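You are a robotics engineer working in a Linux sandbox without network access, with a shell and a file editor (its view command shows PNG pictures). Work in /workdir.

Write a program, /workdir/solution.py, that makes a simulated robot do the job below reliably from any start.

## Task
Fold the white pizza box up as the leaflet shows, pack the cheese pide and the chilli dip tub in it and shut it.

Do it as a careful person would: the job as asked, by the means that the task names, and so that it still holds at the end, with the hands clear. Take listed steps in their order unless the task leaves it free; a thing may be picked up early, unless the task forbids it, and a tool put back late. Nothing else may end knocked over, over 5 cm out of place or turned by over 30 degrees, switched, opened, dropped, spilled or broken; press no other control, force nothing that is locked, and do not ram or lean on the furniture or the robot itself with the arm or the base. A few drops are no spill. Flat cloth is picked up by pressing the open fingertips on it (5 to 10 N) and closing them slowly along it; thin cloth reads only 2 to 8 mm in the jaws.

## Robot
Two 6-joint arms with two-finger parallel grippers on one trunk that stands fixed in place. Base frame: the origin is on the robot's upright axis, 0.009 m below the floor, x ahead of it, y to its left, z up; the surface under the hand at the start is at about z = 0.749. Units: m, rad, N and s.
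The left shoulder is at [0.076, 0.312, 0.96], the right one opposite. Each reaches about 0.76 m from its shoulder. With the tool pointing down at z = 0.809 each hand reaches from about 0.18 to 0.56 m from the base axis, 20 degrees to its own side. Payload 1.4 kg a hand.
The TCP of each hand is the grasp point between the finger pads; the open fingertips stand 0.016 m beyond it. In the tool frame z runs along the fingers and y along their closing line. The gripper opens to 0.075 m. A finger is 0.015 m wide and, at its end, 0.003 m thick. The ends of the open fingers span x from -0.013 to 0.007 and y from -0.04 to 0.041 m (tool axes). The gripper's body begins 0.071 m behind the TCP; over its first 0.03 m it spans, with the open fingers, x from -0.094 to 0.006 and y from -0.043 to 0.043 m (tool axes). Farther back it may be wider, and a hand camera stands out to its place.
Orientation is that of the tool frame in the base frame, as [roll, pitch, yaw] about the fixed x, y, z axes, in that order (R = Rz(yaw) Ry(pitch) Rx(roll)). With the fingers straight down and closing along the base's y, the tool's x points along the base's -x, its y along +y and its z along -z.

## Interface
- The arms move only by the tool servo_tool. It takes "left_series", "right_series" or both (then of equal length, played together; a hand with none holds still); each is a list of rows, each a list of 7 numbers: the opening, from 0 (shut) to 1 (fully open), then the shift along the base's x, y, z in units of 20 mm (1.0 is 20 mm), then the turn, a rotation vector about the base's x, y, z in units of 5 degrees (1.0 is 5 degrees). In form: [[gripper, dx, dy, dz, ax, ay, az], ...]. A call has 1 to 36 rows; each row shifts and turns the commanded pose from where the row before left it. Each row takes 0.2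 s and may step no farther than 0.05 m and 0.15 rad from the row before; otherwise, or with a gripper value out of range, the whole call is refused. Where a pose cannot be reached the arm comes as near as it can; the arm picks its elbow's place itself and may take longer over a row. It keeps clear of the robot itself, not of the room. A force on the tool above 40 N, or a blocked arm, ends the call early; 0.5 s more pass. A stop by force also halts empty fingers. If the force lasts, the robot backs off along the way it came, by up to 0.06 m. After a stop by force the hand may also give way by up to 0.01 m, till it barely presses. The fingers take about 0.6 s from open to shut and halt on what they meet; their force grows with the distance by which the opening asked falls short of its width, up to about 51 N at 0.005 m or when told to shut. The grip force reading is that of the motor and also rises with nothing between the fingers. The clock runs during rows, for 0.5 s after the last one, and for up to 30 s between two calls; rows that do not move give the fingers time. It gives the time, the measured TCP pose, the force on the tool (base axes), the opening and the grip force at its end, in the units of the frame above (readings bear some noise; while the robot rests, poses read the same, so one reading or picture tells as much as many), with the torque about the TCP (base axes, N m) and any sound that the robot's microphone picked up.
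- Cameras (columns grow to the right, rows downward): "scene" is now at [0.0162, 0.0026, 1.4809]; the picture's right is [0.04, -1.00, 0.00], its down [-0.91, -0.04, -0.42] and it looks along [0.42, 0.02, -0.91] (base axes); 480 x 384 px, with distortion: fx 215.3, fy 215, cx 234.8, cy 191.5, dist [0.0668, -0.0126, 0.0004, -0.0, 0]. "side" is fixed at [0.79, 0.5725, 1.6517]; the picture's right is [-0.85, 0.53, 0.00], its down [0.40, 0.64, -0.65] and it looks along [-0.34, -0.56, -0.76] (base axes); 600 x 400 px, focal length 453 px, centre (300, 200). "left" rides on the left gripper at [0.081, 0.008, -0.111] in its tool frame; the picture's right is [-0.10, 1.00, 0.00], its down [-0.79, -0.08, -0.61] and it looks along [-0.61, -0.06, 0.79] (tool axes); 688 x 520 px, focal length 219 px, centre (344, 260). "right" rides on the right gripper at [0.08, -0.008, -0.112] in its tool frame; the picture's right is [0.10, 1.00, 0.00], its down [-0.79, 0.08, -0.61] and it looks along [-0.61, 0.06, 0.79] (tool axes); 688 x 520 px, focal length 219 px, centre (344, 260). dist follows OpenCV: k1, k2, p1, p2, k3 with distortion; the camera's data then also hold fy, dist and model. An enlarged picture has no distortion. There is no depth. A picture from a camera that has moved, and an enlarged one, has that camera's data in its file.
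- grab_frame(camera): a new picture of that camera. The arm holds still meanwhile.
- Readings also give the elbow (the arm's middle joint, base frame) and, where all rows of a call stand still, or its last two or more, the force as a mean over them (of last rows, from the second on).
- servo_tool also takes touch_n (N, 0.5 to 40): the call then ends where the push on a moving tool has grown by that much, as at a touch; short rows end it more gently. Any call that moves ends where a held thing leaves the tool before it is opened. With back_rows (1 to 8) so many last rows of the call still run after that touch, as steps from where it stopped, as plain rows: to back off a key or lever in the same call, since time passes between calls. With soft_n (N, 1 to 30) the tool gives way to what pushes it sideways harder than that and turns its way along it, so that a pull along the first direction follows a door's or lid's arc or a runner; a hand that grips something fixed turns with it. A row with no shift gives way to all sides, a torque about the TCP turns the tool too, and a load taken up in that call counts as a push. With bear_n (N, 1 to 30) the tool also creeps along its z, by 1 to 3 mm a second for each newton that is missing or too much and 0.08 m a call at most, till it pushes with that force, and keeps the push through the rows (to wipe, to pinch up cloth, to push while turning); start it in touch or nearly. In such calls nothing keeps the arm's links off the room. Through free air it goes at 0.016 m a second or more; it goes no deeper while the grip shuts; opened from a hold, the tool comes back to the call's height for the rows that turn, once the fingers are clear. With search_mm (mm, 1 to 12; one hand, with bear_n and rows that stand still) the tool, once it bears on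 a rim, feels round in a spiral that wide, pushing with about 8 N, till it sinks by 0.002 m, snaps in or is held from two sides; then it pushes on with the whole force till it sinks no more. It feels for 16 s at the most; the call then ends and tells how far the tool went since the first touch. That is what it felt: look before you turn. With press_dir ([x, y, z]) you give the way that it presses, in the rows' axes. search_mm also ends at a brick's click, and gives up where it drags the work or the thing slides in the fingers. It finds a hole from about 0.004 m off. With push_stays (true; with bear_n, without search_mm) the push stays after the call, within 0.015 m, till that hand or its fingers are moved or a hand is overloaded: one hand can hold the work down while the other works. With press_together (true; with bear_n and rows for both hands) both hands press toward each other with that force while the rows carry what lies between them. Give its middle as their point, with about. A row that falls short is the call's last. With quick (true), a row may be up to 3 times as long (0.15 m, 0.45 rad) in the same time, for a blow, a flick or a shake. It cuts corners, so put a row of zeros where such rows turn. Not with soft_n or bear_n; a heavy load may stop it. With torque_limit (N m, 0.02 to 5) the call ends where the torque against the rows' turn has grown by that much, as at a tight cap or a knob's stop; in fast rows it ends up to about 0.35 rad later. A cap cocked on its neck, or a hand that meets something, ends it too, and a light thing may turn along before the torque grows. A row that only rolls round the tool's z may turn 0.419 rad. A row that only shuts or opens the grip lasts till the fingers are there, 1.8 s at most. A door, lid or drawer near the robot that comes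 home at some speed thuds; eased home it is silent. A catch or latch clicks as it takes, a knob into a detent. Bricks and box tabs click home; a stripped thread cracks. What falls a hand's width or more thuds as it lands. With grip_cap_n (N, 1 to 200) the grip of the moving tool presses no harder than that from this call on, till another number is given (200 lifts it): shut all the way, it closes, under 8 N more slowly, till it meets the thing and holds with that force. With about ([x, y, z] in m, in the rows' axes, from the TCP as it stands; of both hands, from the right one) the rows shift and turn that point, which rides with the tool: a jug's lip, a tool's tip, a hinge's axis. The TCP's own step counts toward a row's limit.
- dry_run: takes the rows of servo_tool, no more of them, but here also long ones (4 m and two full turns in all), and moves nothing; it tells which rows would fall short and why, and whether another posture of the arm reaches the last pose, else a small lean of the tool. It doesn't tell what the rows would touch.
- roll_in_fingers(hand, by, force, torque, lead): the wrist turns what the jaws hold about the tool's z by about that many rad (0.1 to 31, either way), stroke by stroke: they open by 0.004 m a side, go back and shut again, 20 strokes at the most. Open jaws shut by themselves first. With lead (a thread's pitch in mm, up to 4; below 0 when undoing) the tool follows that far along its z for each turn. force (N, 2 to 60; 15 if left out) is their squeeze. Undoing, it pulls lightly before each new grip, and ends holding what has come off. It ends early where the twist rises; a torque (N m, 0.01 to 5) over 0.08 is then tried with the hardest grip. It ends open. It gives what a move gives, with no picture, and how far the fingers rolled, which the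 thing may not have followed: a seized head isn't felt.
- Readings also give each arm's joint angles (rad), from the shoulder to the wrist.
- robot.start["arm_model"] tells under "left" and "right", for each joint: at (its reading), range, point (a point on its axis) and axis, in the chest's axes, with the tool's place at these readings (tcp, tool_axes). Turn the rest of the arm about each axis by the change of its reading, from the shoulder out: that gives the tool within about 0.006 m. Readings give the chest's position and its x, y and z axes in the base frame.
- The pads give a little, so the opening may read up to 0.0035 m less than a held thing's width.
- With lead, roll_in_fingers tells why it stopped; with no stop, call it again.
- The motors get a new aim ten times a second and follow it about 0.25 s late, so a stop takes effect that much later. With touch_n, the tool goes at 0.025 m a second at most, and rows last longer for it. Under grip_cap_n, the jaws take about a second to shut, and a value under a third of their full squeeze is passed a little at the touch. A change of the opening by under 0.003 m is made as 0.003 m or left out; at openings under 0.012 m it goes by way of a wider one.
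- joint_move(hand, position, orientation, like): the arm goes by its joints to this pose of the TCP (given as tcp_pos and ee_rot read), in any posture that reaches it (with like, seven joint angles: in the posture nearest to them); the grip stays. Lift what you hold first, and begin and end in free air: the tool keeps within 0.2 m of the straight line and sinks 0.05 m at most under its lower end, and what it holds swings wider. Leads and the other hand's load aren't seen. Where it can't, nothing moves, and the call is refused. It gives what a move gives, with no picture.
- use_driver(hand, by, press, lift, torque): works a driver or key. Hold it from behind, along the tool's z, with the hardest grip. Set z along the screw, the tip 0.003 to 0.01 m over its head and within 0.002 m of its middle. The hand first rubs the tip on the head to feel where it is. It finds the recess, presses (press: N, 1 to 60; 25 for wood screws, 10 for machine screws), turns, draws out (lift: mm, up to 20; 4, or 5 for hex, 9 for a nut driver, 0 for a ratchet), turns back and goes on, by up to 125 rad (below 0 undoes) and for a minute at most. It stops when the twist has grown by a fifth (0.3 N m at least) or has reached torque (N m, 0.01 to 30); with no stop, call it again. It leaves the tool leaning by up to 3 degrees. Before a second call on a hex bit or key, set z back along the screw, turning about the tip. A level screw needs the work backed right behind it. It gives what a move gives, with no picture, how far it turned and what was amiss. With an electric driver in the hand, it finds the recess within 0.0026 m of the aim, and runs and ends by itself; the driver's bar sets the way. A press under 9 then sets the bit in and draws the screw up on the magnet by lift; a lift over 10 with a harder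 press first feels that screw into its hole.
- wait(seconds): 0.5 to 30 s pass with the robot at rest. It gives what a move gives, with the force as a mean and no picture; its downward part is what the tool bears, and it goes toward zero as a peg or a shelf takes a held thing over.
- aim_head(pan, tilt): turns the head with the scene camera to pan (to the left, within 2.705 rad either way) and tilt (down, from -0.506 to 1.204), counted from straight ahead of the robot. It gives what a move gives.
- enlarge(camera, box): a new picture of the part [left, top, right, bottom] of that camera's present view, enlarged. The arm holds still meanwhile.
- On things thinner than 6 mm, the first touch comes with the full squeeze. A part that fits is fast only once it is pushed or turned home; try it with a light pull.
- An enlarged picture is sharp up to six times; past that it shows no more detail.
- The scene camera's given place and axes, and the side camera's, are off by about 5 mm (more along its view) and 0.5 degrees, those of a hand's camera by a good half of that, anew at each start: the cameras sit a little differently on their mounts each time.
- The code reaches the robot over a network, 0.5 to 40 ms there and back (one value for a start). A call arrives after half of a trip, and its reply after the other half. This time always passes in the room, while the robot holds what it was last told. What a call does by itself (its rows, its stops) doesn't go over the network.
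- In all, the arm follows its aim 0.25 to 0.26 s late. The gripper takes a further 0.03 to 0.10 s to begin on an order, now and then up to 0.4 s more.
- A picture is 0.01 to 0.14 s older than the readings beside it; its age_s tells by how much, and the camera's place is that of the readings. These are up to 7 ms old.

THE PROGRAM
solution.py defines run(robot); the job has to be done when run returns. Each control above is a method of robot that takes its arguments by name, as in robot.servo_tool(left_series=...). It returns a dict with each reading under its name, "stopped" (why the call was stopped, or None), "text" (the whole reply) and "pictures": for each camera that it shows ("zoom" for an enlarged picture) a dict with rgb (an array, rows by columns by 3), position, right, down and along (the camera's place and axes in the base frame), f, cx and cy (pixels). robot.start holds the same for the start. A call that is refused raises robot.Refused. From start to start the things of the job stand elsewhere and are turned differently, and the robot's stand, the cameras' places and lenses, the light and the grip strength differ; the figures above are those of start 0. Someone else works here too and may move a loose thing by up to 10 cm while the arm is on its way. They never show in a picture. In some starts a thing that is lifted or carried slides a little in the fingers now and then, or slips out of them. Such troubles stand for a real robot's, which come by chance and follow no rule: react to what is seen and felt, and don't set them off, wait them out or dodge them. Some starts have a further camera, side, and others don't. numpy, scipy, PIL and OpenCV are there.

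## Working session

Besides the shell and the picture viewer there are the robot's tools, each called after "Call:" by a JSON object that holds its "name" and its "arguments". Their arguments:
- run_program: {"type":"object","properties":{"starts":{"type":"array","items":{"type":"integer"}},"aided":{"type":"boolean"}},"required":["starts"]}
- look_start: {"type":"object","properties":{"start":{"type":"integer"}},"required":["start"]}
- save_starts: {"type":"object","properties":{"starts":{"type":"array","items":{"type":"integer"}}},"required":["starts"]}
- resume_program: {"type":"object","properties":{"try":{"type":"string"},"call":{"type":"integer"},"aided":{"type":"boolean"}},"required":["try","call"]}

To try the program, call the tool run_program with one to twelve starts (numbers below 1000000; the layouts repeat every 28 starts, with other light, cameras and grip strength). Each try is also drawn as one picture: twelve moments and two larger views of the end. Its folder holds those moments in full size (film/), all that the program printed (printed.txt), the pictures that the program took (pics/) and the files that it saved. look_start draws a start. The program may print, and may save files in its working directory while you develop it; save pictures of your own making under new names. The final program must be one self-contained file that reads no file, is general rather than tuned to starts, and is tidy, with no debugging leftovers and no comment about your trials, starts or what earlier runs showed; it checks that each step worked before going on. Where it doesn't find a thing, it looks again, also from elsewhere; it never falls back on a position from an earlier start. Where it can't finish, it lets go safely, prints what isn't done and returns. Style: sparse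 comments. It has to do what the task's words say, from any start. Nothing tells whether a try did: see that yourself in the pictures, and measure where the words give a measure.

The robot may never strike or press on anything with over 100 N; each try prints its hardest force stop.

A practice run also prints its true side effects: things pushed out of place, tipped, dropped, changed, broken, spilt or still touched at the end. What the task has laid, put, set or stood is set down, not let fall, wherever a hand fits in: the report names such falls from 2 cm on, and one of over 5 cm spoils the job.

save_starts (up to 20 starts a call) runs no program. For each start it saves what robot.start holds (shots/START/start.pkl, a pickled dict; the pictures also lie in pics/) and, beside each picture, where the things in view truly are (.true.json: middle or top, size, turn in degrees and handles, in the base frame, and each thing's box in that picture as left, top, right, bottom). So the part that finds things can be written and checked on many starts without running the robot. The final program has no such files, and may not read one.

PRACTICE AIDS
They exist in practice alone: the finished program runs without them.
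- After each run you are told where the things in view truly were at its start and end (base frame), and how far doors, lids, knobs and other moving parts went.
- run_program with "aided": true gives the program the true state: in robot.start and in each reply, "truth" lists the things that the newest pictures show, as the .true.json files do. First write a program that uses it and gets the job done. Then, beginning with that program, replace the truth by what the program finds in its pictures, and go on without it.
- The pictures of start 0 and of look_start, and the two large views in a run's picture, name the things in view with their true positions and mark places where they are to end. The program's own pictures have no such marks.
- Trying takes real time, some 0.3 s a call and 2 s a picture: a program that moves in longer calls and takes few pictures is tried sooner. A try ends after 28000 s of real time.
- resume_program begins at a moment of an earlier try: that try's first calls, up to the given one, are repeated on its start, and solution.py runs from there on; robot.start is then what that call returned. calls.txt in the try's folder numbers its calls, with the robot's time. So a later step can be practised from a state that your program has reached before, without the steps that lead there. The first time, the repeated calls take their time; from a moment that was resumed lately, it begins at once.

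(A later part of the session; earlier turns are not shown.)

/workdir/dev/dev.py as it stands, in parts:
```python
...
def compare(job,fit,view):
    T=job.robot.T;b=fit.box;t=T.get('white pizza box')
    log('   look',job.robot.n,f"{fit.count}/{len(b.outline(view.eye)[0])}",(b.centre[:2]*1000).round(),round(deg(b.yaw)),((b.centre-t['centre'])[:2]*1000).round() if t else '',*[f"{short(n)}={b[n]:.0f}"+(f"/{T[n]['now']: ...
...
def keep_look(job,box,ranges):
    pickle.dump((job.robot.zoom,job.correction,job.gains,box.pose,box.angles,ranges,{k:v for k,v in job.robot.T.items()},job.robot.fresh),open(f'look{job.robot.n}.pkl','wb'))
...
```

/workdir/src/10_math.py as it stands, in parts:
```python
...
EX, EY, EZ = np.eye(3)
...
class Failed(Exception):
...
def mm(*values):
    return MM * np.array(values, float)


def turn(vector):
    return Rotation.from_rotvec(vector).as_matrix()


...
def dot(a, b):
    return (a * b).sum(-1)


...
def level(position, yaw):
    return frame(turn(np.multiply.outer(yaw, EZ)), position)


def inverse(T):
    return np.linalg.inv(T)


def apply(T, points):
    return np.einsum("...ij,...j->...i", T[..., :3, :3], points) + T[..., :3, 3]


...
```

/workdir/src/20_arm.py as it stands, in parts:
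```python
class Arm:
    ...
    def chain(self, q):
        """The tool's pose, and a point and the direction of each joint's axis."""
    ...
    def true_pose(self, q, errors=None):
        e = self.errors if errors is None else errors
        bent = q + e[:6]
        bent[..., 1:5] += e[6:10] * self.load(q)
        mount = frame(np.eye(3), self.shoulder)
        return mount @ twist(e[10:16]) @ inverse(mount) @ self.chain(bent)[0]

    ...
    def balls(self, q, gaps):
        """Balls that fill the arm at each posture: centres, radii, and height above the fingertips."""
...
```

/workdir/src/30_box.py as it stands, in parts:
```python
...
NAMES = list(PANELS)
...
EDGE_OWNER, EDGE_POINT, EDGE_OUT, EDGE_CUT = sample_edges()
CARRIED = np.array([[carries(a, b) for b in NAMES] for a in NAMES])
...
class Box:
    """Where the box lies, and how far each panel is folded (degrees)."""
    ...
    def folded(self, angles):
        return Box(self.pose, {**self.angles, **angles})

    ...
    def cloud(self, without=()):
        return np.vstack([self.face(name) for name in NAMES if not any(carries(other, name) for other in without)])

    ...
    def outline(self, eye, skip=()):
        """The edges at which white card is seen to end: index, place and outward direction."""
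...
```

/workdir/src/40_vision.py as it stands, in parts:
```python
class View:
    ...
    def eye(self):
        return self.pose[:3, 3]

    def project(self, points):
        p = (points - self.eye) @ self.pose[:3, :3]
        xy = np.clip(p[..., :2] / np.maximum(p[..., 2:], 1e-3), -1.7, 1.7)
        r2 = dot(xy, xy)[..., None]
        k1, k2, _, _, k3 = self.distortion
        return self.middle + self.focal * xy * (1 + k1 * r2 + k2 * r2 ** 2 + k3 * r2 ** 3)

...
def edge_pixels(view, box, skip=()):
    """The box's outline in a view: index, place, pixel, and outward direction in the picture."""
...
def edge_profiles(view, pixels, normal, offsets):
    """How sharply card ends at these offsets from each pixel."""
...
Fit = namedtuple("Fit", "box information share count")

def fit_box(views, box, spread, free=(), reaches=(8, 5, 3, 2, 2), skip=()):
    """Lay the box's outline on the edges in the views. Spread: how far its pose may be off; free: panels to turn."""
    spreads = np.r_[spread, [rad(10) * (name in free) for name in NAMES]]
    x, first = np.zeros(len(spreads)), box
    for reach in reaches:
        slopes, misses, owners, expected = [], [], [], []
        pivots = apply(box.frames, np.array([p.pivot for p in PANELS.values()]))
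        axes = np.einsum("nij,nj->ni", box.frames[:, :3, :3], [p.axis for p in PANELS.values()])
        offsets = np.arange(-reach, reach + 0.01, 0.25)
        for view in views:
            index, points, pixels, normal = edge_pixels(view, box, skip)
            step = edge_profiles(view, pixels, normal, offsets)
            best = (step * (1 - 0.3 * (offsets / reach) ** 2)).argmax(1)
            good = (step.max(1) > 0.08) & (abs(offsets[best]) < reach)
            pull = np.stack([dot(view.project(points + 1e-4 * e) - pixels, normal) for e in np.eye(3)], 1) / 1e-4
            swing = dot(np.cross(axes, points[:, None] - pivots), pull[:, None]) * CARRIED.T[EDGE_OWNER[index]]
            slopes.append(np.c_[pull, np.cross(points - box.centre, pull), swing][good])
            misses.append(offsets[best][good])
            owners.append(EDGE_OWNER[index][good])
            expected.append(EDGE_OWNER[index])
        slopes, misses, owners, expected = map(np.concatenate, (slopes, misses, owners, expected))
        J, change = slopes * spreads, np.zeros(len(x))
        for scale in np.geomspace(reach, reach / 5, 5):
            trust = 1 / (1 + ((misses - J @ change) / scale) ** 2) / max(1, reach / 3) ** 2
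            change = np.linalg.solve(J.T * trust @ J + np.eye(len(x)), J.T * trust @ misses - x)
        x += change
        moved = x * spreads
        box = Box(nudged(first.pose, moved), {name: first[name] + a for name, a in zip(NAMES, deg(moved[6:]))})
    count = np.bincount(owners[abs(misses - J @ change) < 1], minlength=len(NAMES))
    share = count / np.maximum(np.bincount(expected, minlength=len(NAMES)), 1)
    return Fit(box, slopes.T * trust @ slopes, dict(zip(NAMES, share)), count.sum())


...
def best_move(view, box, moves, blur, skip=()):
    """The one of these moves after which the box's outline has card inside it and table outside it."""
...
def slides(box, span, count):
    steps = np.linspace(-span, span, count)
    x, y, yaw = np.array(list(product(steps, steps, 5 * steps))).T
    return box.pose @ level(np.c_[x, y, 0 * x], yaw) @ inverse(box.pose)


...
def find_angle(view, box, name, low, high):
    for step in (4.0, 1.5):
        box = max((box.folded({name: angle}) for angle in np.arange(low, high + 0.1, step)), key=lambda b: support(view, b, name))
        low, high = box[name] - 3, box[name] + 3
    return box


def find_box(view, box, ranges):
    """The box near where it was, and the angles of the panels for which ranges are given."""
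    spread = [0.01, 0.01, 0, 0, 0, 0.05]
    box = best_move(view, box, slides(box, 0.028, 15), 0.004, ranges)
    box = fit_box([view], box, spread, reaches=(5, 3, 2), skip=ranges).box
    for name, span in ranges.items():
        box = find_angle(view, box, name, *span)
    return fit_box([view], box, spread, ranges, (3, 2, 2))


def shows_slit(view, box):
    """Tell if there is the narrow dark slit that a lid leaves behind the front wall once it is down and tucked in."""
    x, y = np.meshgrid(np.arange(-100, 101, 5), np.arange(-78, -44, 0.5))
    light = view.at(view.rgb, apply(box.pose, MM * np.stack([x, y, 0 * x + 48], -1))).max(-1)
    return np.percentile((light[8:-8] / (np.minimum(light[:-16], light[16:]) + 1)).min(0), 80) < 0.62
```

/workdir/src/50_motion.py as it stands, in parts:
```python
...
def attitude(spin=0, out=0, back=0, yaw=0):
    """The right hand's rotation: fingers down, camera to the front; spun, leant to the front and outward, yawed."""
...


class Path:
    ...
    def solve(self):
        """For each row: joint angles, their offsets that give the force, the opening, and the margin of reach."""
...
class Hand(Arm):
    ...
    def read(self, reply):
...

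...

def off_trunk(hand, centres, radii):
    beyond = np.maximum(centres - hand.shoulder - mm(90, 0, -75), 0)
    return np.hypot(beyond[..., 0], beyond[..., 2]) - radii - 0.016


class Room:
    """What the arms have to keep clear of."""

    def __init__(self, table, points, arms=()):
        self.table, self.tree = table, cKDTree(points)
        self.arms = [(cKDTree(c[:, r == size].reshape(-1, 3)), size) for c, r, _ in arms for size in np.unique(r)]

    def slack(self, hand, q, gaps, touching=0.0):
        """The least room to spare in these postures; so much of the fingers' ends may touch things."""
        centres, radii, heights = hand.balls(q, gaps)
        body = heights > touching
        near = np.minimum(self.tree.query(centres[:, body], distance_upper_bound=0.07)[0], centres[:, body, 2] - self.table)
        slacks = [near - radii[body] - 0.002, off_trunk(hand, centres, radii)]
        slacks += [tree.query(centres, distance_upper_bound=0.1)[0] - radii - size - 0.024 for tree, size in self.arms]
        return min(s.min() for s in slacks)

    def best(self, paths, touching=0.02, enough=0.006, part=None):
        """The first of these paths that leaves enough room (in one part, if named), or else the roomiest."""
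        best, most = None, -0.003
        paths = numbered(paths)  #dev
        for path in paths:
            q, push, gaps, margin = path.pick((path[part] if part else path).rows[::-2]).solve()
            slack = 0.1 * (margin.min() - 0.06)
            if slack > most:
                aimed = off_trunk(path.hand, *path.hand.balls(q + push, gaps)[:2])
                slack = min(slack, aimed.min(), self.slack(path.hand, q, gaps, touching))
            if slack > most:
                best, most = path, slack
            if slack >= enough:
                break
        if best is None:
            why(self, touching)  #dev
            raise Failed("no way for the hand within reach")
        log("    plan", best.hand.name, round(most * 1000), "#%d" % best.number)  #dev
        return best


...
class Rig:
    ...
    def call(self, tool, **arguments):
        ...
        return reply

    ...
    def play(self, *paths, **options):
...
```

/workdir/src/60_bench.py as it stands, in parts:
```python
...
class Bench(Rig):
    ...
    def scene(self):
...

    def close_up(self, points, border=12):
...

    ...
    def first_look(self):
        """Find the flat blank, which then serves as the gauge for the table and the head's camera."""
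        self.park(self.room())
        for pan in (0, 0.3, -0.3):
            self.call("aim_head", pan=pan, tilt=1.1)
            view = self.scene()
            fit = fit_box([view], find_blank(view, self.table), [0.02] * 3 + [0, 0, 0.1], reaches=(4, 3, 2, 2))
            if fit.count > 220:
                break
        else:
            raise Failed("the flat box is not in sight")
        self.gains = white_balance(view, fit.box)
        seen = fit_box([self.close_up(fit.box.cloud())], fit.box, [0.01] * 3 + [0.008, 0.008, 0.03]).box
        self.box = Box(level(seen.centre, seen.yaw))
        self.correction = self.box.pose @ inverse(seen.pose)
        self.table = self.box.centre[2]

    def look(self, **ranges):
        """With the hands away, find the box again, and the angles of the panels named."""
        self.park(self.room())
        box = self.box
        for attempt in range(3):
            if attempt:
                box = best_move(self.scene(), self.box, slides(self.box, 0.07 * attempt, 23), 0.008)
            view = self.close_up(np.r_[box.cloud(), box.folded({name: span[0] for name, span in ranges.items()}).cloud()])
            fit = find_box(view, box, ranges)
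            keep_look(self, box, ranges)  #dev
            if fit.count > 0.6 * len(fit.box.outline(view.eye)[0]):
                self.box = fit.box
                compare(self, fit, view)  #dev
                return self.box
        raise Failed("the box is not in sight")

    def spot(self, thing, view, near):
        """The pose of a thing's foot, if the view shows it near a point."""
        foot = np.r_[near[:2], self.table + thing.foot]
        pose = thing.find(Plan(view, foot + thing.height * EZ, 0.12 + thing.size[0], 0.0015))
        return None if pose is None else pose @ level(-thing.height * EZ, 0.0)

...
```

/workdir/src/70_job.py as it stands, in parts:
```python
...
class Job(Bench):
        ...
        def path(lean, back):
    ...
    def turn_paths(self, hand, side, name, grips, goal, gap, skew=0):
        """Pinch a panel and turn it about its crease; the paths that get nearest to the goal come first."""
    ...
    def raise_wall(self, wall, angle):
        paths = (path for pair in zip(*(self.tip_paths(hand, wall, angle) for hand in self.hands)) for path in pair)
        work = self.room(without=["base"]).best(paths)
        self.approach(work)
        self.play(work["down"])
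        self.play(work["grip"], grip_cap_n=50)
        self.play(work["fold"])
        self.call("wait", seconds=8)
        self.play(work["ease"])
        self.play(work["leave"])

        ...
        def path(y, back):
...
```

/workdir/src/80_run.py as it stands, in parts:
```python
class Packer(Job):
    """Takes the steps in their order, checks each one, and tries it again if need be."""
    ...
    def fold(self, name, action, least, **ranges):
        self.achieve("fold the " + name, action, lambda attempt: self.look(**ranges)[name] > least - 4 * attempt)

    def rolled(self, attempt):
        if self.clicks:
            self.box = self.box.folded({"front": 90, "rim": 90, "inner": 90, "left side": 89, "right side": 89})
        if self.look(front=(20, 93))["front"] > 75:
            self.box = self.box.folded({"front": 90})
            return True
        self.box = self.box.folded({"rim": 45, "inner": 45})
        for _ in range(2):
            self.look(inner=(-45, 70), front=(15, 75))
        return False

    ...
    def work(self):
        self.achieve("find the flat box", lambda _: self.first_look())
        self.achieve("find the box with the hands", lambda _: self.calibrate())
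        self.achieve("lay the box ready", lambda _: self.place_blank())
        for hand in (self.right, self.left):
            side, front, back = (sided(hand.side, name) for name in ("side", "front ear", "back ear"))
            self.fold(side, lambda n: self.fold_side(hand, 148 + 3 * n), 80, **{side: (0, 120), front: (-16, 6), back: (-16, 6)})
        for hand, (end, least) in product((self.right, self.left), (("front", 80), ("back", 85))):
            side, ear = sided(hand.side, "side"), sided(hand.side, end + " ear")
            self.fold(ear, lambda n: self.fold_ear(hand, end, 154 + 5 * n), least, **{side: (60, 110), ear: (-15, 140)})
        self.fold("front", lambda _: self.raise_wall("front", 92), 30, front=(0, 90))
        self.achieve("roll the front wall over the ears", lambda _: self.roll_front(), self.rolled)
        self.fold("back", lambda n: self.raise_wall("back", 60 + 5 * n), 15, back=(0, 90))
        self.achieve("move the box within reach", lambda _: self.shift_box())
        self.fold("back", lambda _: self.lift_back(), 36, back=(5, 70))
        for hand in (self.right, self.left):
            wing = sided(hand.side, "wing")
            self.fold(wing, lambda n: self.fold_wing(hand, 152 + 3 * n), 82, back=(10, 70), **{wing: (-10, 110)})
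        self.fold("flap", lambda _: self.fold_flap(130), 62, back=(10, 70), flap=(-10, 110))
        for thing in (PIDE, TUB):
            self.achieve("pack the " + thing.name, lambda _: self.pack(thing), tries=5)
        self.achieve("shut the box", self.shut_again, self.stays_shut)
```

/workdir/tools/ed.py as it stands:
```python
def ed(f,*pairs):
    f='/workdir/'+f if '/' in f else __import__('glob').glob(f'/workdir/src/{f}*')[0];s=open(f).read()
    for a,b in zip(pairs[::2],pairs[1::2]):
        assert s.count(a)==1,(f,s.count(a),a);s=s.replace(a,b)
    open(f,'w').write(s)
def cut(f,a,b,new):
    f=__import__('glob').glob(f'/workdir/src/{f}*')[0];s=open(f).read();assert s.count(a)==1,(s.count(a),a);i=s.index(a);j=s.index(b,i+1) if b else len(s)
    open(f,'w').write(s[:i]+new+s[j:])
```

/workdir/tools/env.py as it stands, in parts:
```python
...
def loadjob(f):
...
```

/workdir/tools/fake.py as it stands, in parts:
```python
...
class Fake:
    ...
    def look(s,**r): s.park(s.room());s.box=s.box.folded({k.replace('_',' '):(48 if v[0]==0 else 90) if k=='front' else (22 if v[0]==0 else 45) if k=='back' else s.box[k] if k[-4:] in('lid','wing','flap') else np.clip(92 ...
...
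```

```bash
cd /workdir && for s in 2 0 3; do sed -n '/lay the box/,/fold the left side/p' runs/048_start$s/fine.txt | grep -E "^ +(1[6-9]|2[0-9]) |ease" | sed 's/  */ /g' | cut -c1-120; echo; done
```

```text
 16 r.fold (96 -17 26) e(0 -7 2) F(-7 1 -8) RS=138 RF=-6 RB=-6
 17 r.fold (95 -17 23) e(1 -7 3) F(-10 0 -13) RS=143 RF=-16 RB=-16
 17 r.fold (94 -17 22) e(0 -7 2) F(-11 0 -14) RS=146 RF=-25 RB=-25
 17 r.fold (93 -16 21) e(-1 -6 1) F(-11 0 -14) RS=148 RF=-31 RB=-31
 r.ease (132 -9 31) e(0 1 -2) F(0 0 1) RS=94 RF=-41 RB=-41
 16 l.fold (89 -15 27) e(-8 -5 3) F(-5 1 -7) LS=137 LF=-4 LB=-4
 17 l.fold (87 -14 25) e(-7 -4 5) F(-7 1 -12) LS=142 LF=-13 LB=-13
 17 l.fold (87 -14 25) e(-7 -4 4) F(-8 1 -12) LS=143 LF=-18 LB=-18
 l.ease (132 -11 33) e(0 -1 0) F(0 0 1) LS=86 LF=-10 LB=-10

 16 r.fold (96 -19 25) e(0 -9 1) F(-7 1 -8) RS=139 RF=-7 RB=-7
 17 r.fold (95 -19 24) e(1 -9 3) F(-10 1 -14) RS=144 RF=-18 RB=-18
 17 r.fold (94 -18 23) e(0 -8 2) F(-11 1 -14) RS=146 RF=-27 RB=-27
 17 r.fold (94 -18 22) e(0 -8 1) F(-12 1 -14) RS=148 RF=-33 RB=-33
 17 r.fold (93 -18 20) e(-1 -8 -1) F(-12 1 -14) RS=151 RF=-45 RB=-45
 r.ease (132 -11 32) e(0 -1 -1) F(0 0 1) RS=95 RF=-41 RB=-41
 16 l.fold (90 -16 26) e(-7 -6 2) F(-6 1 -7) LS=138 LF=-6 LB=-6
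 17 l.fold (88 -17 24) e(-5 -7 3) F(-8 0 -12) LS=143 LF=-16 LB=-16
 17 l.fold (88 -16 24) e(-6 -6 3) F(-8 1 -12) LS=144 LF=-22 LB=-22
 l.ease (132 -9 32) e(0 1 -1) F(0 0 0) LS=87 LF=-13 LB=-13

 16 r.fold (97 -18 25) e(0 -8 1) F(-7 1 -8) RS=138 RF=-6 RB=-6
 17 r.fold (96 -17 23) e(2 -7 3) F(-10 1 -13) RS=143 RF=-16 RB=-16
 17 r.fold (95 -17 22) e(1 -7 2) F(-11 0 -14) RS=145 RF=-23 RB=-23
 17 r.fold (94 -17 22) e(1 -7 1) F(-11 0 -14) RS=147 RF=-29 RB=-28
 17 r.fold (94 -17 20) e(0 -7 0) F(-12 0 -14) RS=149 RF=-34 RB=-34
 r.ease (130 -9 32) e(-3 1 -2) F(0 0 1) RS=94 RF=-40 RB=-40
 16 l.fold (94 12 28) e(-6 -3 0) F(-3 0 -4) LS=132 box+[ 1 -2 0 -1 0]
 17 l.fold (92 12 26) e(-4 -3 2) F(-6 0 -8) LS=137 LF=-4 LB=-4 box+[ 1 -2 0 -1 0]
 18 l.fold (90 11 24) e(-3 -4 4) F(-8 0 -13) LS=142 LF=-14 LB=-14 box+[ 1 -2 0 -1 0]
 18 l.fold (90 11 23) e(-4 -4 2) F(-9 0 -13) LS=144 LF=-20 LB=-20 box+[ 1 -2 0 -1 0]
 18 l.fold (90 11 23) e(-4 -4 2) F(-9 0 -13) LS=146 LF=-25 LB=-25 box+[ 1 -2 0 -1 0]
 l.ease (133 14 31) e(1 -1 -2) F(0 0 1) LS=87 LF=-13 LB=-13
```

```bash
cd /workdir && sed -n '/fold the left side/,/AGAIN/p' runs/048_start0/log.txt | sed 's/  */ /g' | cut -c1-170; sed -n 183,188p runs/048_start0/calls.txt | cut -c1-200; sed -n '/fold the left back ear t/,$p' runs/048_start1/log.txt | sed 's/  */ /g' | cut -c1-170; for s in 0 1 3; do sed -n '/with the hands/,/lay the box/p' runs/048_start$s/log.txt | grep -E "goal|look|found|sight" | sed 's/  */ /g' | cut -c1-100; done
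```

```text
== CP 181 fold the left side t 302 real 358
 plan right 8 #0
 plan left 2 #463
 sight right 160 0.9
 !! 186 right hand out of reach, approached as far as the arm can: row 3 (row 3: the arm would meet the robot's body; short by 0.014 m and 0.0 rad)
ERROR Failed('the arm stopped short: out of reach') [('fold_ear', 1338), ('play', 788), ('send', 778)]
 look 193 393/435 [383. -12.] -92 [7. 3.] RS=94/95? RF=77/-41 LS=87/87?
AGAIN fold the right front ear
183 317.4 s servo_tool
184 318.4 s wait
185 318.4 s grab_frame
186 319.9 s servo_tool
187 322.0 s servo_tool
188 326.2 s servo_tool
== CP 291 fold the left back ear t 650 real 813
 plan left 2 #14
 sight left 220 2.9
 l.down (125 28 25) e(1 2 5) F(-1 0 -2) 
 l.grip (125 27 24) e(1 1 4) F(-1 0 -1) g2 
 l.fold (121 44 106) e(-3 3 8) F(1 -1 -6) g2 front=69 RS=100 LS=90 box+[35 1 69 -7 69]
 l.ease (127 29 36) e(3 3 17) F(-2 -1 -5) g2 front=37 back=20 RS=94 LS=84 box+[-49 5 -39 4 -48]
 l.leave (128 26 67) e(4 0 -2) F(-1 0 0) back=3 LB=89 box+[ -1 0 -30 -1 -21]
ERROR Failed('the box is not in sight') [('work', 1689), ('fold', 1653), ('achieve', 1644), ('<lambda>', 1653), ('look', 927)]
 found tub [ 387. -262.] 0 [8. 4.] -159.0 0
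 found tub [ 386. -260.] 0 [7. 5.] -159.0 0
 goal [ 0.38 -0.01] -89.99999999999999 miss [ 16. -36.] 29.0
 sight right 375 0.3
 look 87 475/491 [371. 0.] -98 [7. 3.]
 found tub [ 406. -318.] 0 [7. 5.] -159.0 0
 goal [ 0.38 -0.01] -89.99999999999999 miss [ 9. -10.] 8.0
 sight right 386 0.2
 look 97 488/491 [379. -8.] -92 [7. 3.]
 found tub [ 406. -318.] 0 [7. 5.] -159.0 0
 goal [ 0.38 -0.01] -89.99999999999999 miss [ 1. -2.] 2.0
 found tub [ 291. -126.] 0 [-4. 6.] -69.0 0
 found tub [ 291. -126.] 0 [-4. 6.] -69.0 0
 goal [0.38 0. ] -89.99999999999999 miss [ -39. -109.] -10.0
 sight right 363 1.6
 look 87 489/491 [387. 12.] -88 [-7. 7.]
 found tub [ 287. -294.] 0 [-3. 5.] -99.0 0
 goal [0.38 0. ] -89.99999999999999 miss [ -7. -12.] -2.0
 found tub [ 416. -162.] 0 [-7. 5.] 81.0 0
 found tub [ 416. -162.] 0 [-7. 5.] 81.0 0
 goal [0.35 0. ] -82.0 miss [ -80. -121.] -168.0
 sight right 351 2.0
 look 90 483/511 [418. 33.] 34 [-5. 4.]
 found tub [ 454. -304.] 0 [-8. 6.] 52.0 0
 goal [0.35 0. ] -82.0 miss [-68. -33.] -116.0
 sight right 370 1.7
 look 102 470/511 [375. -9.] -16 [-6. 4.]
 found tub [ 454. -304.] 0 [-8. 6.] 52.0 0
 goal [0.35 0. ] -82.0 miss [-25. 9.] -66.0
 sight right 308 2.4
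 look 115 490/502 [372. -21.] -57 [-7. 5.]
 found tub [ 454. -304.] 0 [-8. 6.] 52.0 0
 goal [0.35 0. ] -82.0 miss [-22. 21.] -25.0
 sight right 330 0.7
 look 125 480/502 [357. -7.] -75 [-6. 5.]
 found tub [ 454. -304.] 0 [-8. 6.] 52.0 0
 goal [0.35 0. ] -82.0 miss [-7. 7.] -7.0
 sight right 370 0.4
 look 135 463/491 [351. -2.] -80 [-6. 5.]
 found tub [ 454. -304.] 0 [-8. 6.] 52.0 0
 goal [0.35 0. ] -82.0 miss [-1. 2.] -2.0
```

```bash
cd /workdir && cat > /tmp/e.py <<'E'
exec(open('tools/ed.py').read())
cut('50','def off_trunk','class Room','''def off_trunk(hand, q, gaps):
    """How far the arm keeps from the plate that it stands on, both truly and as its motors read it."""
    centres, radii, _ = hand.balls(q, gaps)
    as_read = apply((hand.chain(q)[0] @ inverse(hand.true_pose(q)))[:, None], centres)
    beyond = np.maximum(np.r_[centres + mm(12, 0, 0), as_read] - hand.shoulder - mm(90, 0, -75), 0)
    return np.hypot(beyond[..., 0], beyond[..., 2]) - radii - 0.016


''')
ed('50','off_trunk(hand, centres, radii)]','off_trunk(hand, q, gaps)]',
'''                aimed = off_trunk(path.hand, *path.hand.balls(q + push, gaps)[:2])
                slack = min(slack, aimed.min(), self''','''                slack = min(slack, off_trunk(path.hand, q + push, gaps).min(), self''')
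ed('80','148 + 3 * n','145 + 3 * n','front: (-16, 6), back: (-16, 6)','front: (-48, 6), back: (-48, 6)','ear: (-15, 140)','ear: (-48, 140)')
E
python3 /tmp/e.py
cat >> dev/dev.py <<'E'
def from_step(job,first,last=None):
    """run work() from the step with this name (nth=..) on"""
    orig=job.achieve;st={'on':False}
    def ach(task,*a,**k):
        st['on']|=first in task
        if st['on'] and last and last in task: raise Failed('stop here')
        if st['on']: orig(task,*a,**k)
    Packer.achieve_=Packer.achieve;orig=job.achieve_;Packer.achieve=lambda s,*a,**k:ach(*a,**k);job.work()
E
tools/build <<'E'
def script(job,resumed):
    job.look(**{'right side':(60,110),'right front ear':(-48,6),'right back ear':(-48,6)})
    from_step(job,'right front ear')
E
cat > /tmp/t.py <<'E'
exec(open('/workdir/tools/env.py').read())
job=loadjob('runs/048_start0/cp181*');h=job.right;job.box=job.box
grips=[((146,-107,1.5),turn(EY*np.pi/2)@attitude(180,0,0))]
p=job.turn_paths(h,1,'right front ear',grips,154,36)[0]['down'];q,push,g,m=p.solve();print(off_trunk(h,q,g).min(1)*1000)
E
python3 /tmp/t.py
```

```text
[21.274 20.334 18.9    0.373 -2.018 -2.784]
```

Call:
{"name": "resume_program", "arguments": {"try": "048_start2", "call": 165, "aided": true}}

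```text
start 2: the program ran to its end; ended at 571 s after 101 calls; force stops 0; side effects: none; picture: runs/049_start2/film.png
truly, at the start (base frame, m): white pizza box middle [0.384, 0.061, 0.748], turned -103.0 degrees; cheese pide middle [0.397, 0.396, 0.764], turned -73.0 degrees; white pizza box inside top [0.385, 0.061, 0.75], turned -103.0 degrees; chilli dip tub middle [0.461, -0.186, 0.763], turned -146.0 degrees; white pizza box right front ear middle [0.258, -0.058, 0.748], turned to -0.0 degrees (shut 90.0, open 0.0); white pizza box right side middle [0.352, -0.08, 0.748], turned to 0.0 degrees (shut 90.0, open 0.0); white pizza box front wall middle [0.292, 0.082, 0.748], turned to -0.0 degrees (shut 90.0, open 0.0); white pizza box wall top middle [0.267, 0.087, 0.748], turned to -0.0 degrees (shut 90.0, open 0.0); white pizza box inner wall middle [0.242, 0.093, 0.748], turned to -0.0 degrees (shut 90.0, open 0.0); white pizza box right back ear middle [0.444, -0.1, 0.748], turned to 0.0 degrees (shut 90.0, open 0.0); white pizza box back wall middle [0.476, 0.04, 0.748], turned to -0.0 degrees (shut 90.0, open 0.0); pide board middle [0.397, 0.396, 0.75], turned -161.0 degrees; white pizza box right lid wing middle [0.536, -0.111, 0.748], turned to 0.0 degrees (shut 90.0, open 0.0); white pizza box left front ear middle [0.321, 0.223, 0.748], turned to -0.0 degrees (shut 90.0, open 0.0); white pizza box left side middle [0.415, 0.202, 0.748], turned to 0.0 degrees (shut 90.0, open 0.0); white pizza box lid middle [0.563, 0.021, 0.748], turned to -0.0 degrees (shut 90.0, open 0.0)
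truly, at the end (base frame, m): white pizza box middle [0.378, 0.011, 0.748], turned -94.0 degrees; cheese pide middle [0.397, 0.396, 0.764], turned -73.0 degrees; white pizza box inside top [0.38, 0.011, 0.75], turned -94.0 degrees; chilli dip tub middle [0.458, -0.288, 0.763], turned -175.0 degrees; pide board middle [0.397, 0.396, 0.75], turned -161.0 degrees
truly, parts that move: white pizza box right front ear turns from 90 (shut) to 0 (open) degrees: -0 at the start, -73 to 158 on the way, 92.1 at the end; white pizza box right side turns from 90 (shut) to 0 (open) degrees: 0 at the start, 0 to 158.9 on the way, 91.8 at the end; white pizza box front wall turns from 90 (shut) to 0 (open) degrees: -0 at the start, -0 to 64.8 on the way, 33.2 at the end; white pizza box wall top turns from 90 (shut) to 0 (open) degrees: -0 at the start, -0 to 1.4 on the way, 1 at the end; white pizza box inner wall turns from 90 (shut) to 0 (open) degrees: -0 at the start, -0 to 1.4 on the way, 1.1 at the end; white pizza box right back ear turns from 90 (shut) to 0 (open) degrees: 0 at the start, -72.9 to 147.6 on the way, 82.9 at the end; white pizza box back wall turns from 90 (shut) to 0 (open) degrees: -0 at the start, -1.9 to 23 on the way, 5.2 at the end; white pizza box right lid wing turns from 90 (shut) to 0 (open) degrees: 0 at the start, 0 to 1 on the way, 0.9 at the end
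```

```bash
cd /workdir && tools/lg 'plan|sight|\.(leave|ease|down|grip)' 150
```

```text
#### 049_start2
resume /workdir/runs/048_start2/cp165_284.pkl
 look 166 452/467 [383. 7.] -94 [-4. -2.] RS=94 LS=86
 r.fold (77 -85 26) e(1 -2 3) F(-1 1 -2) g2 RS=92 RF=69
 look 178 462/502 [383. 7.] -94 [-3. -2.] RS=92/92? RF=37/37? LS=86/86?
AGAIN fold the right front ear
 r.fold (107 -31 26) e(0 1 0) F(0 0 0) g2 RF=158
 look 190 459/491 [383. 7.] -94 [-3. -2.] RS=91/92? RF=95/93? LS=86/86?
== CP 190 fold the right front ear t 357 real 391
 r.fold (100 37 25) e(-1 2 0) F(0 0 0) g2 RB=148
 look 202 439/467 [383. 7.] -94 [-4. -2.] RS=90/91? RF=95/93? RB=87/87? LS=86/86?
== CP 202 fold the right back ear t 394 real 452
 l.fold (77 -68 30) e(0 1 1) F(-1 1 -1) g2 LF=90
 look 214 441/471 [383. 7.] -94 [-3. -2.] RS=90/91? RF=95/93? RB=87/87? LS=85/86? LF=52/51?
AGAIN fold the left front ear
 l.fold (109 -29 30) e(-1 3 3) F(-1 0 -2) g2 LF=158
 look 227 422/457 [383. 7.] -94 [-3. -2.] RS=90/91? RF=95/93? RB=87/87? LS=86/86? LF=94/93?
== CP 227 fold the left front ear t 468 real 561
 l.fold (95 43 29) e(-2 2 1) F(0 0 -1) g2 LB=136
 look 239 410/446 [383. 7.] -94 [-4. -2.] RS=90/91? RF=95/93? RB=87/87? LS=86/86? LF=94/93? LB=80/80?
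AGAIN fold the left back ear
 l.fold (103 29 25) e(-3 4 -2) F(2 0 2) g2 LB=155
 look 251 409/446 [383. 7.] -94 [-4. -2.] RS=90/91? RF=95/93? RB=87/87? LS=86/86? LF=94/93? LB=91/92?
== CP 251 fold the left back ear t 536 real 664
 r.fold (126 15 101) e(4 0 3) F(0 -1 -6) g2 front=65 RS=92 box+[19 -8 65 1 65]
```

```bash
cd /workdir && tail -9 runs/049_start2/log.txt | cut -c1-250; cat runs/049_start2/printed.txt; ls runs/049_start2/film runs/049_start2/pics | tail -22 | tr '\n' ' '; tail -18 runs/049_start2/calls.txt | tr '\n' ';'; grep -h -A6 "r.fold.*front=\|l.fold.*front=" runs/030*/log.txt | cut -c1-200 | head
```

```text
== CP 251 fold the left back ear t 536 real 664
    plan right 7 #5
    sight right 253 1.3
     r.down (121 26 25) e(0 0 5) F(0 -1 -1) 
     r.grip (119 25 26) e(-2 -1 6) F(0 0 -1) g2  RS=90 RB=82
     r.fold (126 15 101) e(4 0 3) F(0 -1 -6) g2  front=65 RS=92 box+[19 -8 65  1 65]
     r.ease (119 31 40) e(-2 5 20) F(0 -2 -6) g2  front=35 back=23 RS=90 box+[-20   8 -34  -2 -41]
     r.leave (125 24 66) e(3 -2 -4) F(0 0 1)  back=5 box+[ -7   1 -31   0 -24]
ERROR Failed('the box is not in sight') [('from_step', 1808), ('work', 1691), ('fold', 1655), ('<lambda>', 1808), ('ach', 1807), ('achieve', 1646), ('<lambda>', 1655), ('look', 929)]
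270_zoom.json 270_zoom.png 273_left.json 273_left.png 283_zoom.json 283_zoom.png 286_left.json 286_left.png 296_zoom.json 296_zoom.png 300_right.json 300_right.png 308_zoom.json 308_zoom.png 309_scene.json 309_scene.png 310_zoom.json 310_zoom.png 311_scene.json 311_scene.png 312_zoom.json 312_zoom.png 249 531.4 s servo_tool;250 535.9 s servo_tool;251 536.0 s enlarge;252 541.0 s servo_tool;253 542.0 s wait;254 542.0 s grab_frame;255 543.6 s servo_tool;256 545.6 s servo_tool;257 549.7 s servo_tool;258 558.2 s wait;259 562.8 s servo_tool;260 564.9 s servo_tool;261 569.0 s servo_tool;262 569.0 s enlarge;263 569.5 s grab_frame;264 570.1 s enlarge;265 570.5 s grab_frame;266 571.1 s enlarge;     l.fold (121 45 105) e(-4 3 7) F(3 -5 -5) g2  front=75 LS=81 box+[43 -8 69 -3 75]
     l.ease (124 31 32) e(-1 5 13) F(-1 0 -3) g2  front=41 back=12 lid=3 LS=77 box+[-55   9 -47  -1 -59]
     l.leave (126 26 64) e(1 0 -6) F(0 0 1)  back=-0 lid=0 box+[  0   0 -22   0 -16]
   look 295 394/461 [362. -83.] -99 [-3. -1.] front=41/40 RS=83/84 RF=91/89 RB=93/93 LS=76/77 LF=89/89 LB=90/89
== CP 295 front t 603 real 79
    plan left 11 #4
    plan right 7 #312
--
     l.fold (37 -111 30) e(2 -2 0) F(1 1 -4)  front=30 inner=77 box+[2 2 0 1 0]
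     l.ease (38 -94 28) e(3 0 -5) F(0 0 2)  front=34 rim=5 inner=43 box+[4 0 0 0 0]
```

```bash
cd /workdir && python3 tools/relook.py runs/049_start2/look262.pkl; ls runs/049_start2/film
```

```text
049_start2/look262 224/446 [10. -3.] front=24/33(56)
00_0s.png
01_26s.png
02_52s.png
03_88s.png
04_113s.png
05_145s.png
06_182s.png
07_236s.png
08_291s.png
09_411s.png
10_513s.png
11_571s.png
```

View /workdir/pics/m0.png

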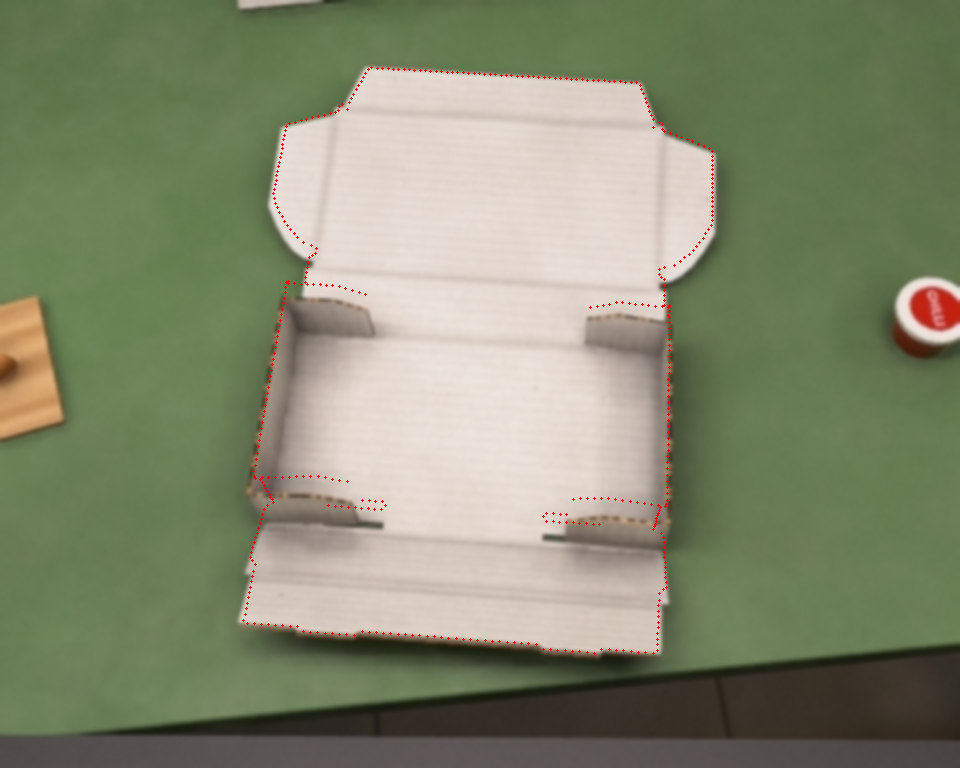

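```bash
cd /workdir && grep -n "share" src/*.py dev/dev.py; cat > /tmp/e.py <<'E'
exec(open('tools/ed.py').read())
ed('40','''        slopes, misses, owners, expected = [], [], [], []
''','',
'''        for view in views:
            index, points, pixels, normal = edge_pixels(view, box, skip)
            step = edge_profiles(view, pixels, normal, offsets)
            best = (step * (1 - 0.3 * (offsets / reach) ** 2)).argmax(1)
            good = (step.max(1) > 0.08) & (abs(offsets[best]) < reach)
            pull = np.stack([dot(view.project(points + 1e-4 * e) - pixels, normal) for e in np.eye(3)], 1) / 1e-4
            swing = dot(np.cross(axes, points[:, None] - pivots), pull[:, None]) * CARRIED.T[EDGE_OWNER[index]]
            slopes.append(np.c_[pull, np.cross(points - box.centre, pull), swing][good])
            misses.append(offsets[best][good])
            owners.append(EDGE_OWNER[index][good])
            expected.append(EDGE_OWNER[index])
        slopes, misses, owners, expected = map(np.concatenate, (slopes, misses, owners, expected))
''','''        index, points, pixels, normal = edge_pixels(view, box, skip)
        step = edge_profiles(view, pixels, normal, offsets)
        misses = offsets[(step * (1 - 0.3 * (offsets / reach) ** 2)).argmax(1)]
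        good = (step.max(1) > 0.08) & (abs(misses) < reach)
        pull = np.stack([dot(view.project(points + 1e-4 * e) - pixels, normal) for e in np.eye(3)], 1) / 1e-4
        swing = dot(np.cross(axes, points[:, None] - pivots), pull[:, None]) * CARRIED.T[EDGE_OWNER[index]]
        slopes, misses = np.c_[pull, np.cross(points - box.centre, pull), swing][good], misses[good]
''',
'''    count = np.bincount(owners[abs(misses - J @ change) < 1], minlength=len(NAMES))
    share = count / np.maximum(np.bincount(expected, minlength=len(NAMES)), 1)
    return Fit(box, slopes.T * trust @ slopes, dict(zip(NAMES, share)), count.sum())
''','''    count = (abs(misses - J @ change) < 1).sum()
    return Fit(box, slopes.T * trust @ slopes, count / max(len(index), 1), count)
''','def fit_box(views,','def fit_box(view,','on the edges in the views.','on the edges in the view.')
cut('40','def find_box','def shows_slit','''def find_box(view, box, ranges):
    """The box near where it was, and the angles of the panels for which ranges are given."""
    spread, fits = [0.01, 0.01, 0, 0, 0, 0.05], []
    guess = best_move(view, box, slides(box, 0.028, 15), 0.004, [name for name, (a, b) in ranges.items() if b - a > 20])
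    for offset in (0, -7, 7, -14, 14):
        box = Box(guess.pose @ level(mm(0, offset, 0), 0.0), guess.angles)
        box = fit_box(view, box, spread, reaches=(5, 3, 2), skip=ranges).box
        for name, span in ranges.items():
            box = find_angle(view, box, name, *span)
        fits.append(fit_box(view, box, spread, ranges, (3, 2, 2)))
        if fits[-1].share > 0.85:
            break
    return max(fits, key=lambda fit: fit.share)


''')
import re
s=open('src/60_bench.py').read()
s=s.replace('fit_box([view],','fit_box(view,').replace('fit_box([self.close_up(fit.box.cloud())],','fit_box(self.close_up(fit.box.cloud()),').replace('if fit.count > 0.6 * len(fit.box.outline(view.eye)[0]):','if fit.share > 0.6:')
open('src/60_bench.py','w').write(s)
ed('70','''        self.call("wait", seconds=8)
        self.play(work["ease"])
        self.play(work["leave"])''','''        self.call("wait", seconds=8)
        self.play(work["ease"], grip_cap_n=7)
        self.play(work["leave"])''')
ed('80','30, front=(0, 90))','26, front=(0, 90), back=(-2, 14))','''self.look(**ranges)[name] > least - 4 * attempt)''','''self.look(**ranges)[name] > least - 3 * attempt, 4)''')
E
python3 /tmp/e.py; time python3 tools/relook.py runs/049_start2/look2[256]*.pkl runs/04[0-6]*/look*.pkl runs/03[5-9]*/look*.pkl
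```

```text
src/40_vision.py:65:Fit = namedtuple("Fit", "box information share count")
src/40_vision.py:97:    share = count / np.maximum(np.bincount(expected, minlength=len(NAMES)), 1)
src/40_vision.py:98:    return Fit(box, slopes.T * trust @ slopes, dict(zip(NAMES, share)), count.sum())
049_start2/look227 422/457 [-3. -2.] LS=86/86(85) LF=94/93(18)
049_start2/look251 409/446 [-4. -2.] LS=86/86(77) LB=91/92(13)
049_start2/look262 277/445 [-3. -2.] front=35/33(78)
049_start2/look264 293/445 [-3. -2.] front=35/33(77)
049_start2/look266 279/445 [-3. -2.] front=35/33(77)
040_start25/look369 313/365 [-1. -0.] back=46/45(106)
041_start25/look384 310/359 [-2. -1.] back=51/46(118) lid=7/15(110) RW=90/90(41)
041_start25/look399 304/356 [-2. -0.] back=50/46(138) lid=11/18(129) LW=90/89(42)
041_start25/look415 237/290 [-2. -0.] back=46/44(20) lid=16/18(10) flap=46/54(-79)
042_start25/look415 211/289 [-2. -0.] back=15/14(98) flap=80/75(61)
043_start25/look414 239/294 [-2. -1.] back=34/35(172) flap=78/75(65)
046_start25/look445 229/293 [-2. -1.]
046_start25/look472 153/235 [6. 0.]
037_start25/look330 213/361 [-4. -2.]
037_start25/look332 218/361 [-4. -3.]
037_start25/look339 217/361 [-3. -3.]
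037_start25/look341 215/361 [-3. -3.]
037_start25/look343 216/361 [-3. -3.]
038_start25/look329 315/360 [-2. -0.] front=94/90(21)
038_start25/look336 323/361 [-2. -0.]
038_start25/look348 328/363 [-2. -1.] back=21/22(108)
038_start25/look358 314/365 [-2. -1.]
038_start25/look395 271/330 [-2. -0.] back=46/54(107) RW=14/19(24)
038_start25/look397 281/330 [-2. -1.] back=46/54(107) RW=16/19(24)
039_start25/look369 312/365 [-1. -0.] back=45/44(106)
039_start25/look381 319/366 [-2. -1.] back=42/41(111) RW=72/72(31)
039_start25/look402 311/366 [-1. -1.] back=44/43(108) RW=72/72(28)
039_start25/look414 310/367 [-1. -1.] back=42/41(127) LW=62/61(39)
real	0m33.724s
user	0m31.800s
sys	0m0.421s
```

```bash
cd /workdir && cat > /tmp/e.py <<'E'
exec(open('tools/ed.py').read())
cut('60','        box = self.box\n        for attempt in range(3):','    def spot','''        box, fits = self.box, []
        for span in (0, 0.07, 0.14):
            if span:
                box = best_move(self.scene(), self.box, slides(self.box, span, 23), 0.008)
            view = self.close_up(np.r_[box.cloud(), box.folded({name: ends[0] for name, ends in ranges.items()}).cloud()])
            fits.append(find_box(view, box, ranges))
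            keep_look(self, box, ranges)  #dev
            if fits[-1].share > 0.62:
                break
        fit = max(fits, key=lambda fit: fit.share)
        if fit.share < 0.42:
            raise Failed("the box is not in sight")
        self.box = fit.box
        compare(self, fit, view)  #dev
        return self.box

''')
E
python3 /tmp/e.py; sed -i 's/st\[.on.\]|=first in task/st["on"]|=task.endswith(first)/' dev/dev.py; tools/build <<'E'
def script(job,resumed):
    from_step(job,'fold the front')
E
```

```text
(no output)
```

Call:
{"name": "resume_program", "arguments": {"try": "049_start2", "call": 251, "aided": true}}

```text
start 2: the program ran to its end; ended at 1036 s after 198 calls; force stops 0; side effects: none; picture: runs/050_start2/film.png
truly, at the start (base frame, m): white pizza box middle [0.384, 0.061, 0.748], turned -103.0 degrees; cheese pide middle [0.397, 0.396, 0.764], turned -73.0 degrees; white pizza box inside top [0.385, 0.061, 0.75], turned -103.0 degrees; chilli dip tub middle [0.461, -0.186, 0.763], turned -146.0 degrees; white pizza box right front ear middle [0.258, -0.058, 0.748], turned to -0.0 degrees (shut 90.0, open 0.0); white pizza box right side middle [0.352, -0.08, 0.748], turned to 0.0 degrees (shut 90.0, open 0.0); white pizza box front wall middle [0.292, 0.082, 0.748], turned to -0.0 degrees (shut 90.0, open 0.0); white pizza box wall top middle [0.267, 0.087, 0.748], turned to -0.0 degrees (shut 90.0, open 0.0); white pizza box inner wall middle [0.242, 0.093, 0.748], turned to -0.0 degrees (shut 90.0, open 0.0); white pizza box right back ear middle [0.444, -0.1, 0.748], turned to 0.0 degrees (shut 90.0, open 0.0); white pizza box back wall middle [0.476, 0.04, 0.748], turned to -0.0 degrees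 (shut 90.0, open 0.0); pide board middle [0.397, 0.396, 0.75], turned -161.0 degrees; white pizza box right lid wing middle [0.536, -0.111, 0.748], turned to 0.0 degrees (shut 90.0, open 0.0); white pizza box left front ear middle [0.321, 0.223, 0.748], turned to -0.0 degrees (shut 90.0, open 0.0); white pizza box left side middle [0.415, 0.202, 0.748], turned to 0.0 degrees (shut 90.0, open 0.0); white pizza box lid middle [0.563, 0.021, 0.748], turned to -0.0 degrees (shut 90.0, open 0.0)
truly, at the end (base frame, m): white pizza box middle [0.387, 0.002, 0.748], turned -90.0 degrees; cheese pide middle [0.38, 0.014, 0.761], turned -100.0 degrees; white pizza box inside top [0.388, 0.002, 0.75], turned -90.0 degrees; chilli dip tub middle [0.421, -0.066, 0.766], turned -117.0 degrees; pide board middle [0.397, 0.396, 0.75], turned -161.0 degrees
truly, parts that move: white pizza box right front ear turns from 90 (shut) to 0 (open) degrees: -0 at the start, -41.3 to 158 on the way, 89.6 at the end; white pizza box right side turns from 90 (shut) to 0 (open) degrees: 0 at the start, 0 to 95.3 on the way, 89.2 at the end; white pizza box front wall turns from 90 (shut) to 0 (open) degrees: -0 at the start, -0 to 91.2 on the way, 89.4 at the end; white pizza box wall top turns from 90 (shut) to 0 (open) degrees: -0 at the start, -0 to 92.6 on the way, 82.8 at the end; white pizza box inner wall turns from 90 (shut) to 0 (open) degrees: -0 at the start, -0 to 111.3 on the way, 96.2 at the end; white pizza box right back ear turns from 90 (shut) to 0 (open) degrees: 0 at the start, -40.8 to 147.6 on the way, 84.7 at the end; white pizza box back wall turns from 90 (shut) to 0 (open) degrees: -0 at the start, -1.5 to 90.5 on the way, 38 at the end; white pizza box right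 lid wing turns from 90 (shut) to 0 (open) degrees: 0 at the start, 0 to 147.6 on the way, 88 at the end
Trouble (shut the box): no way for the hand within reach
```

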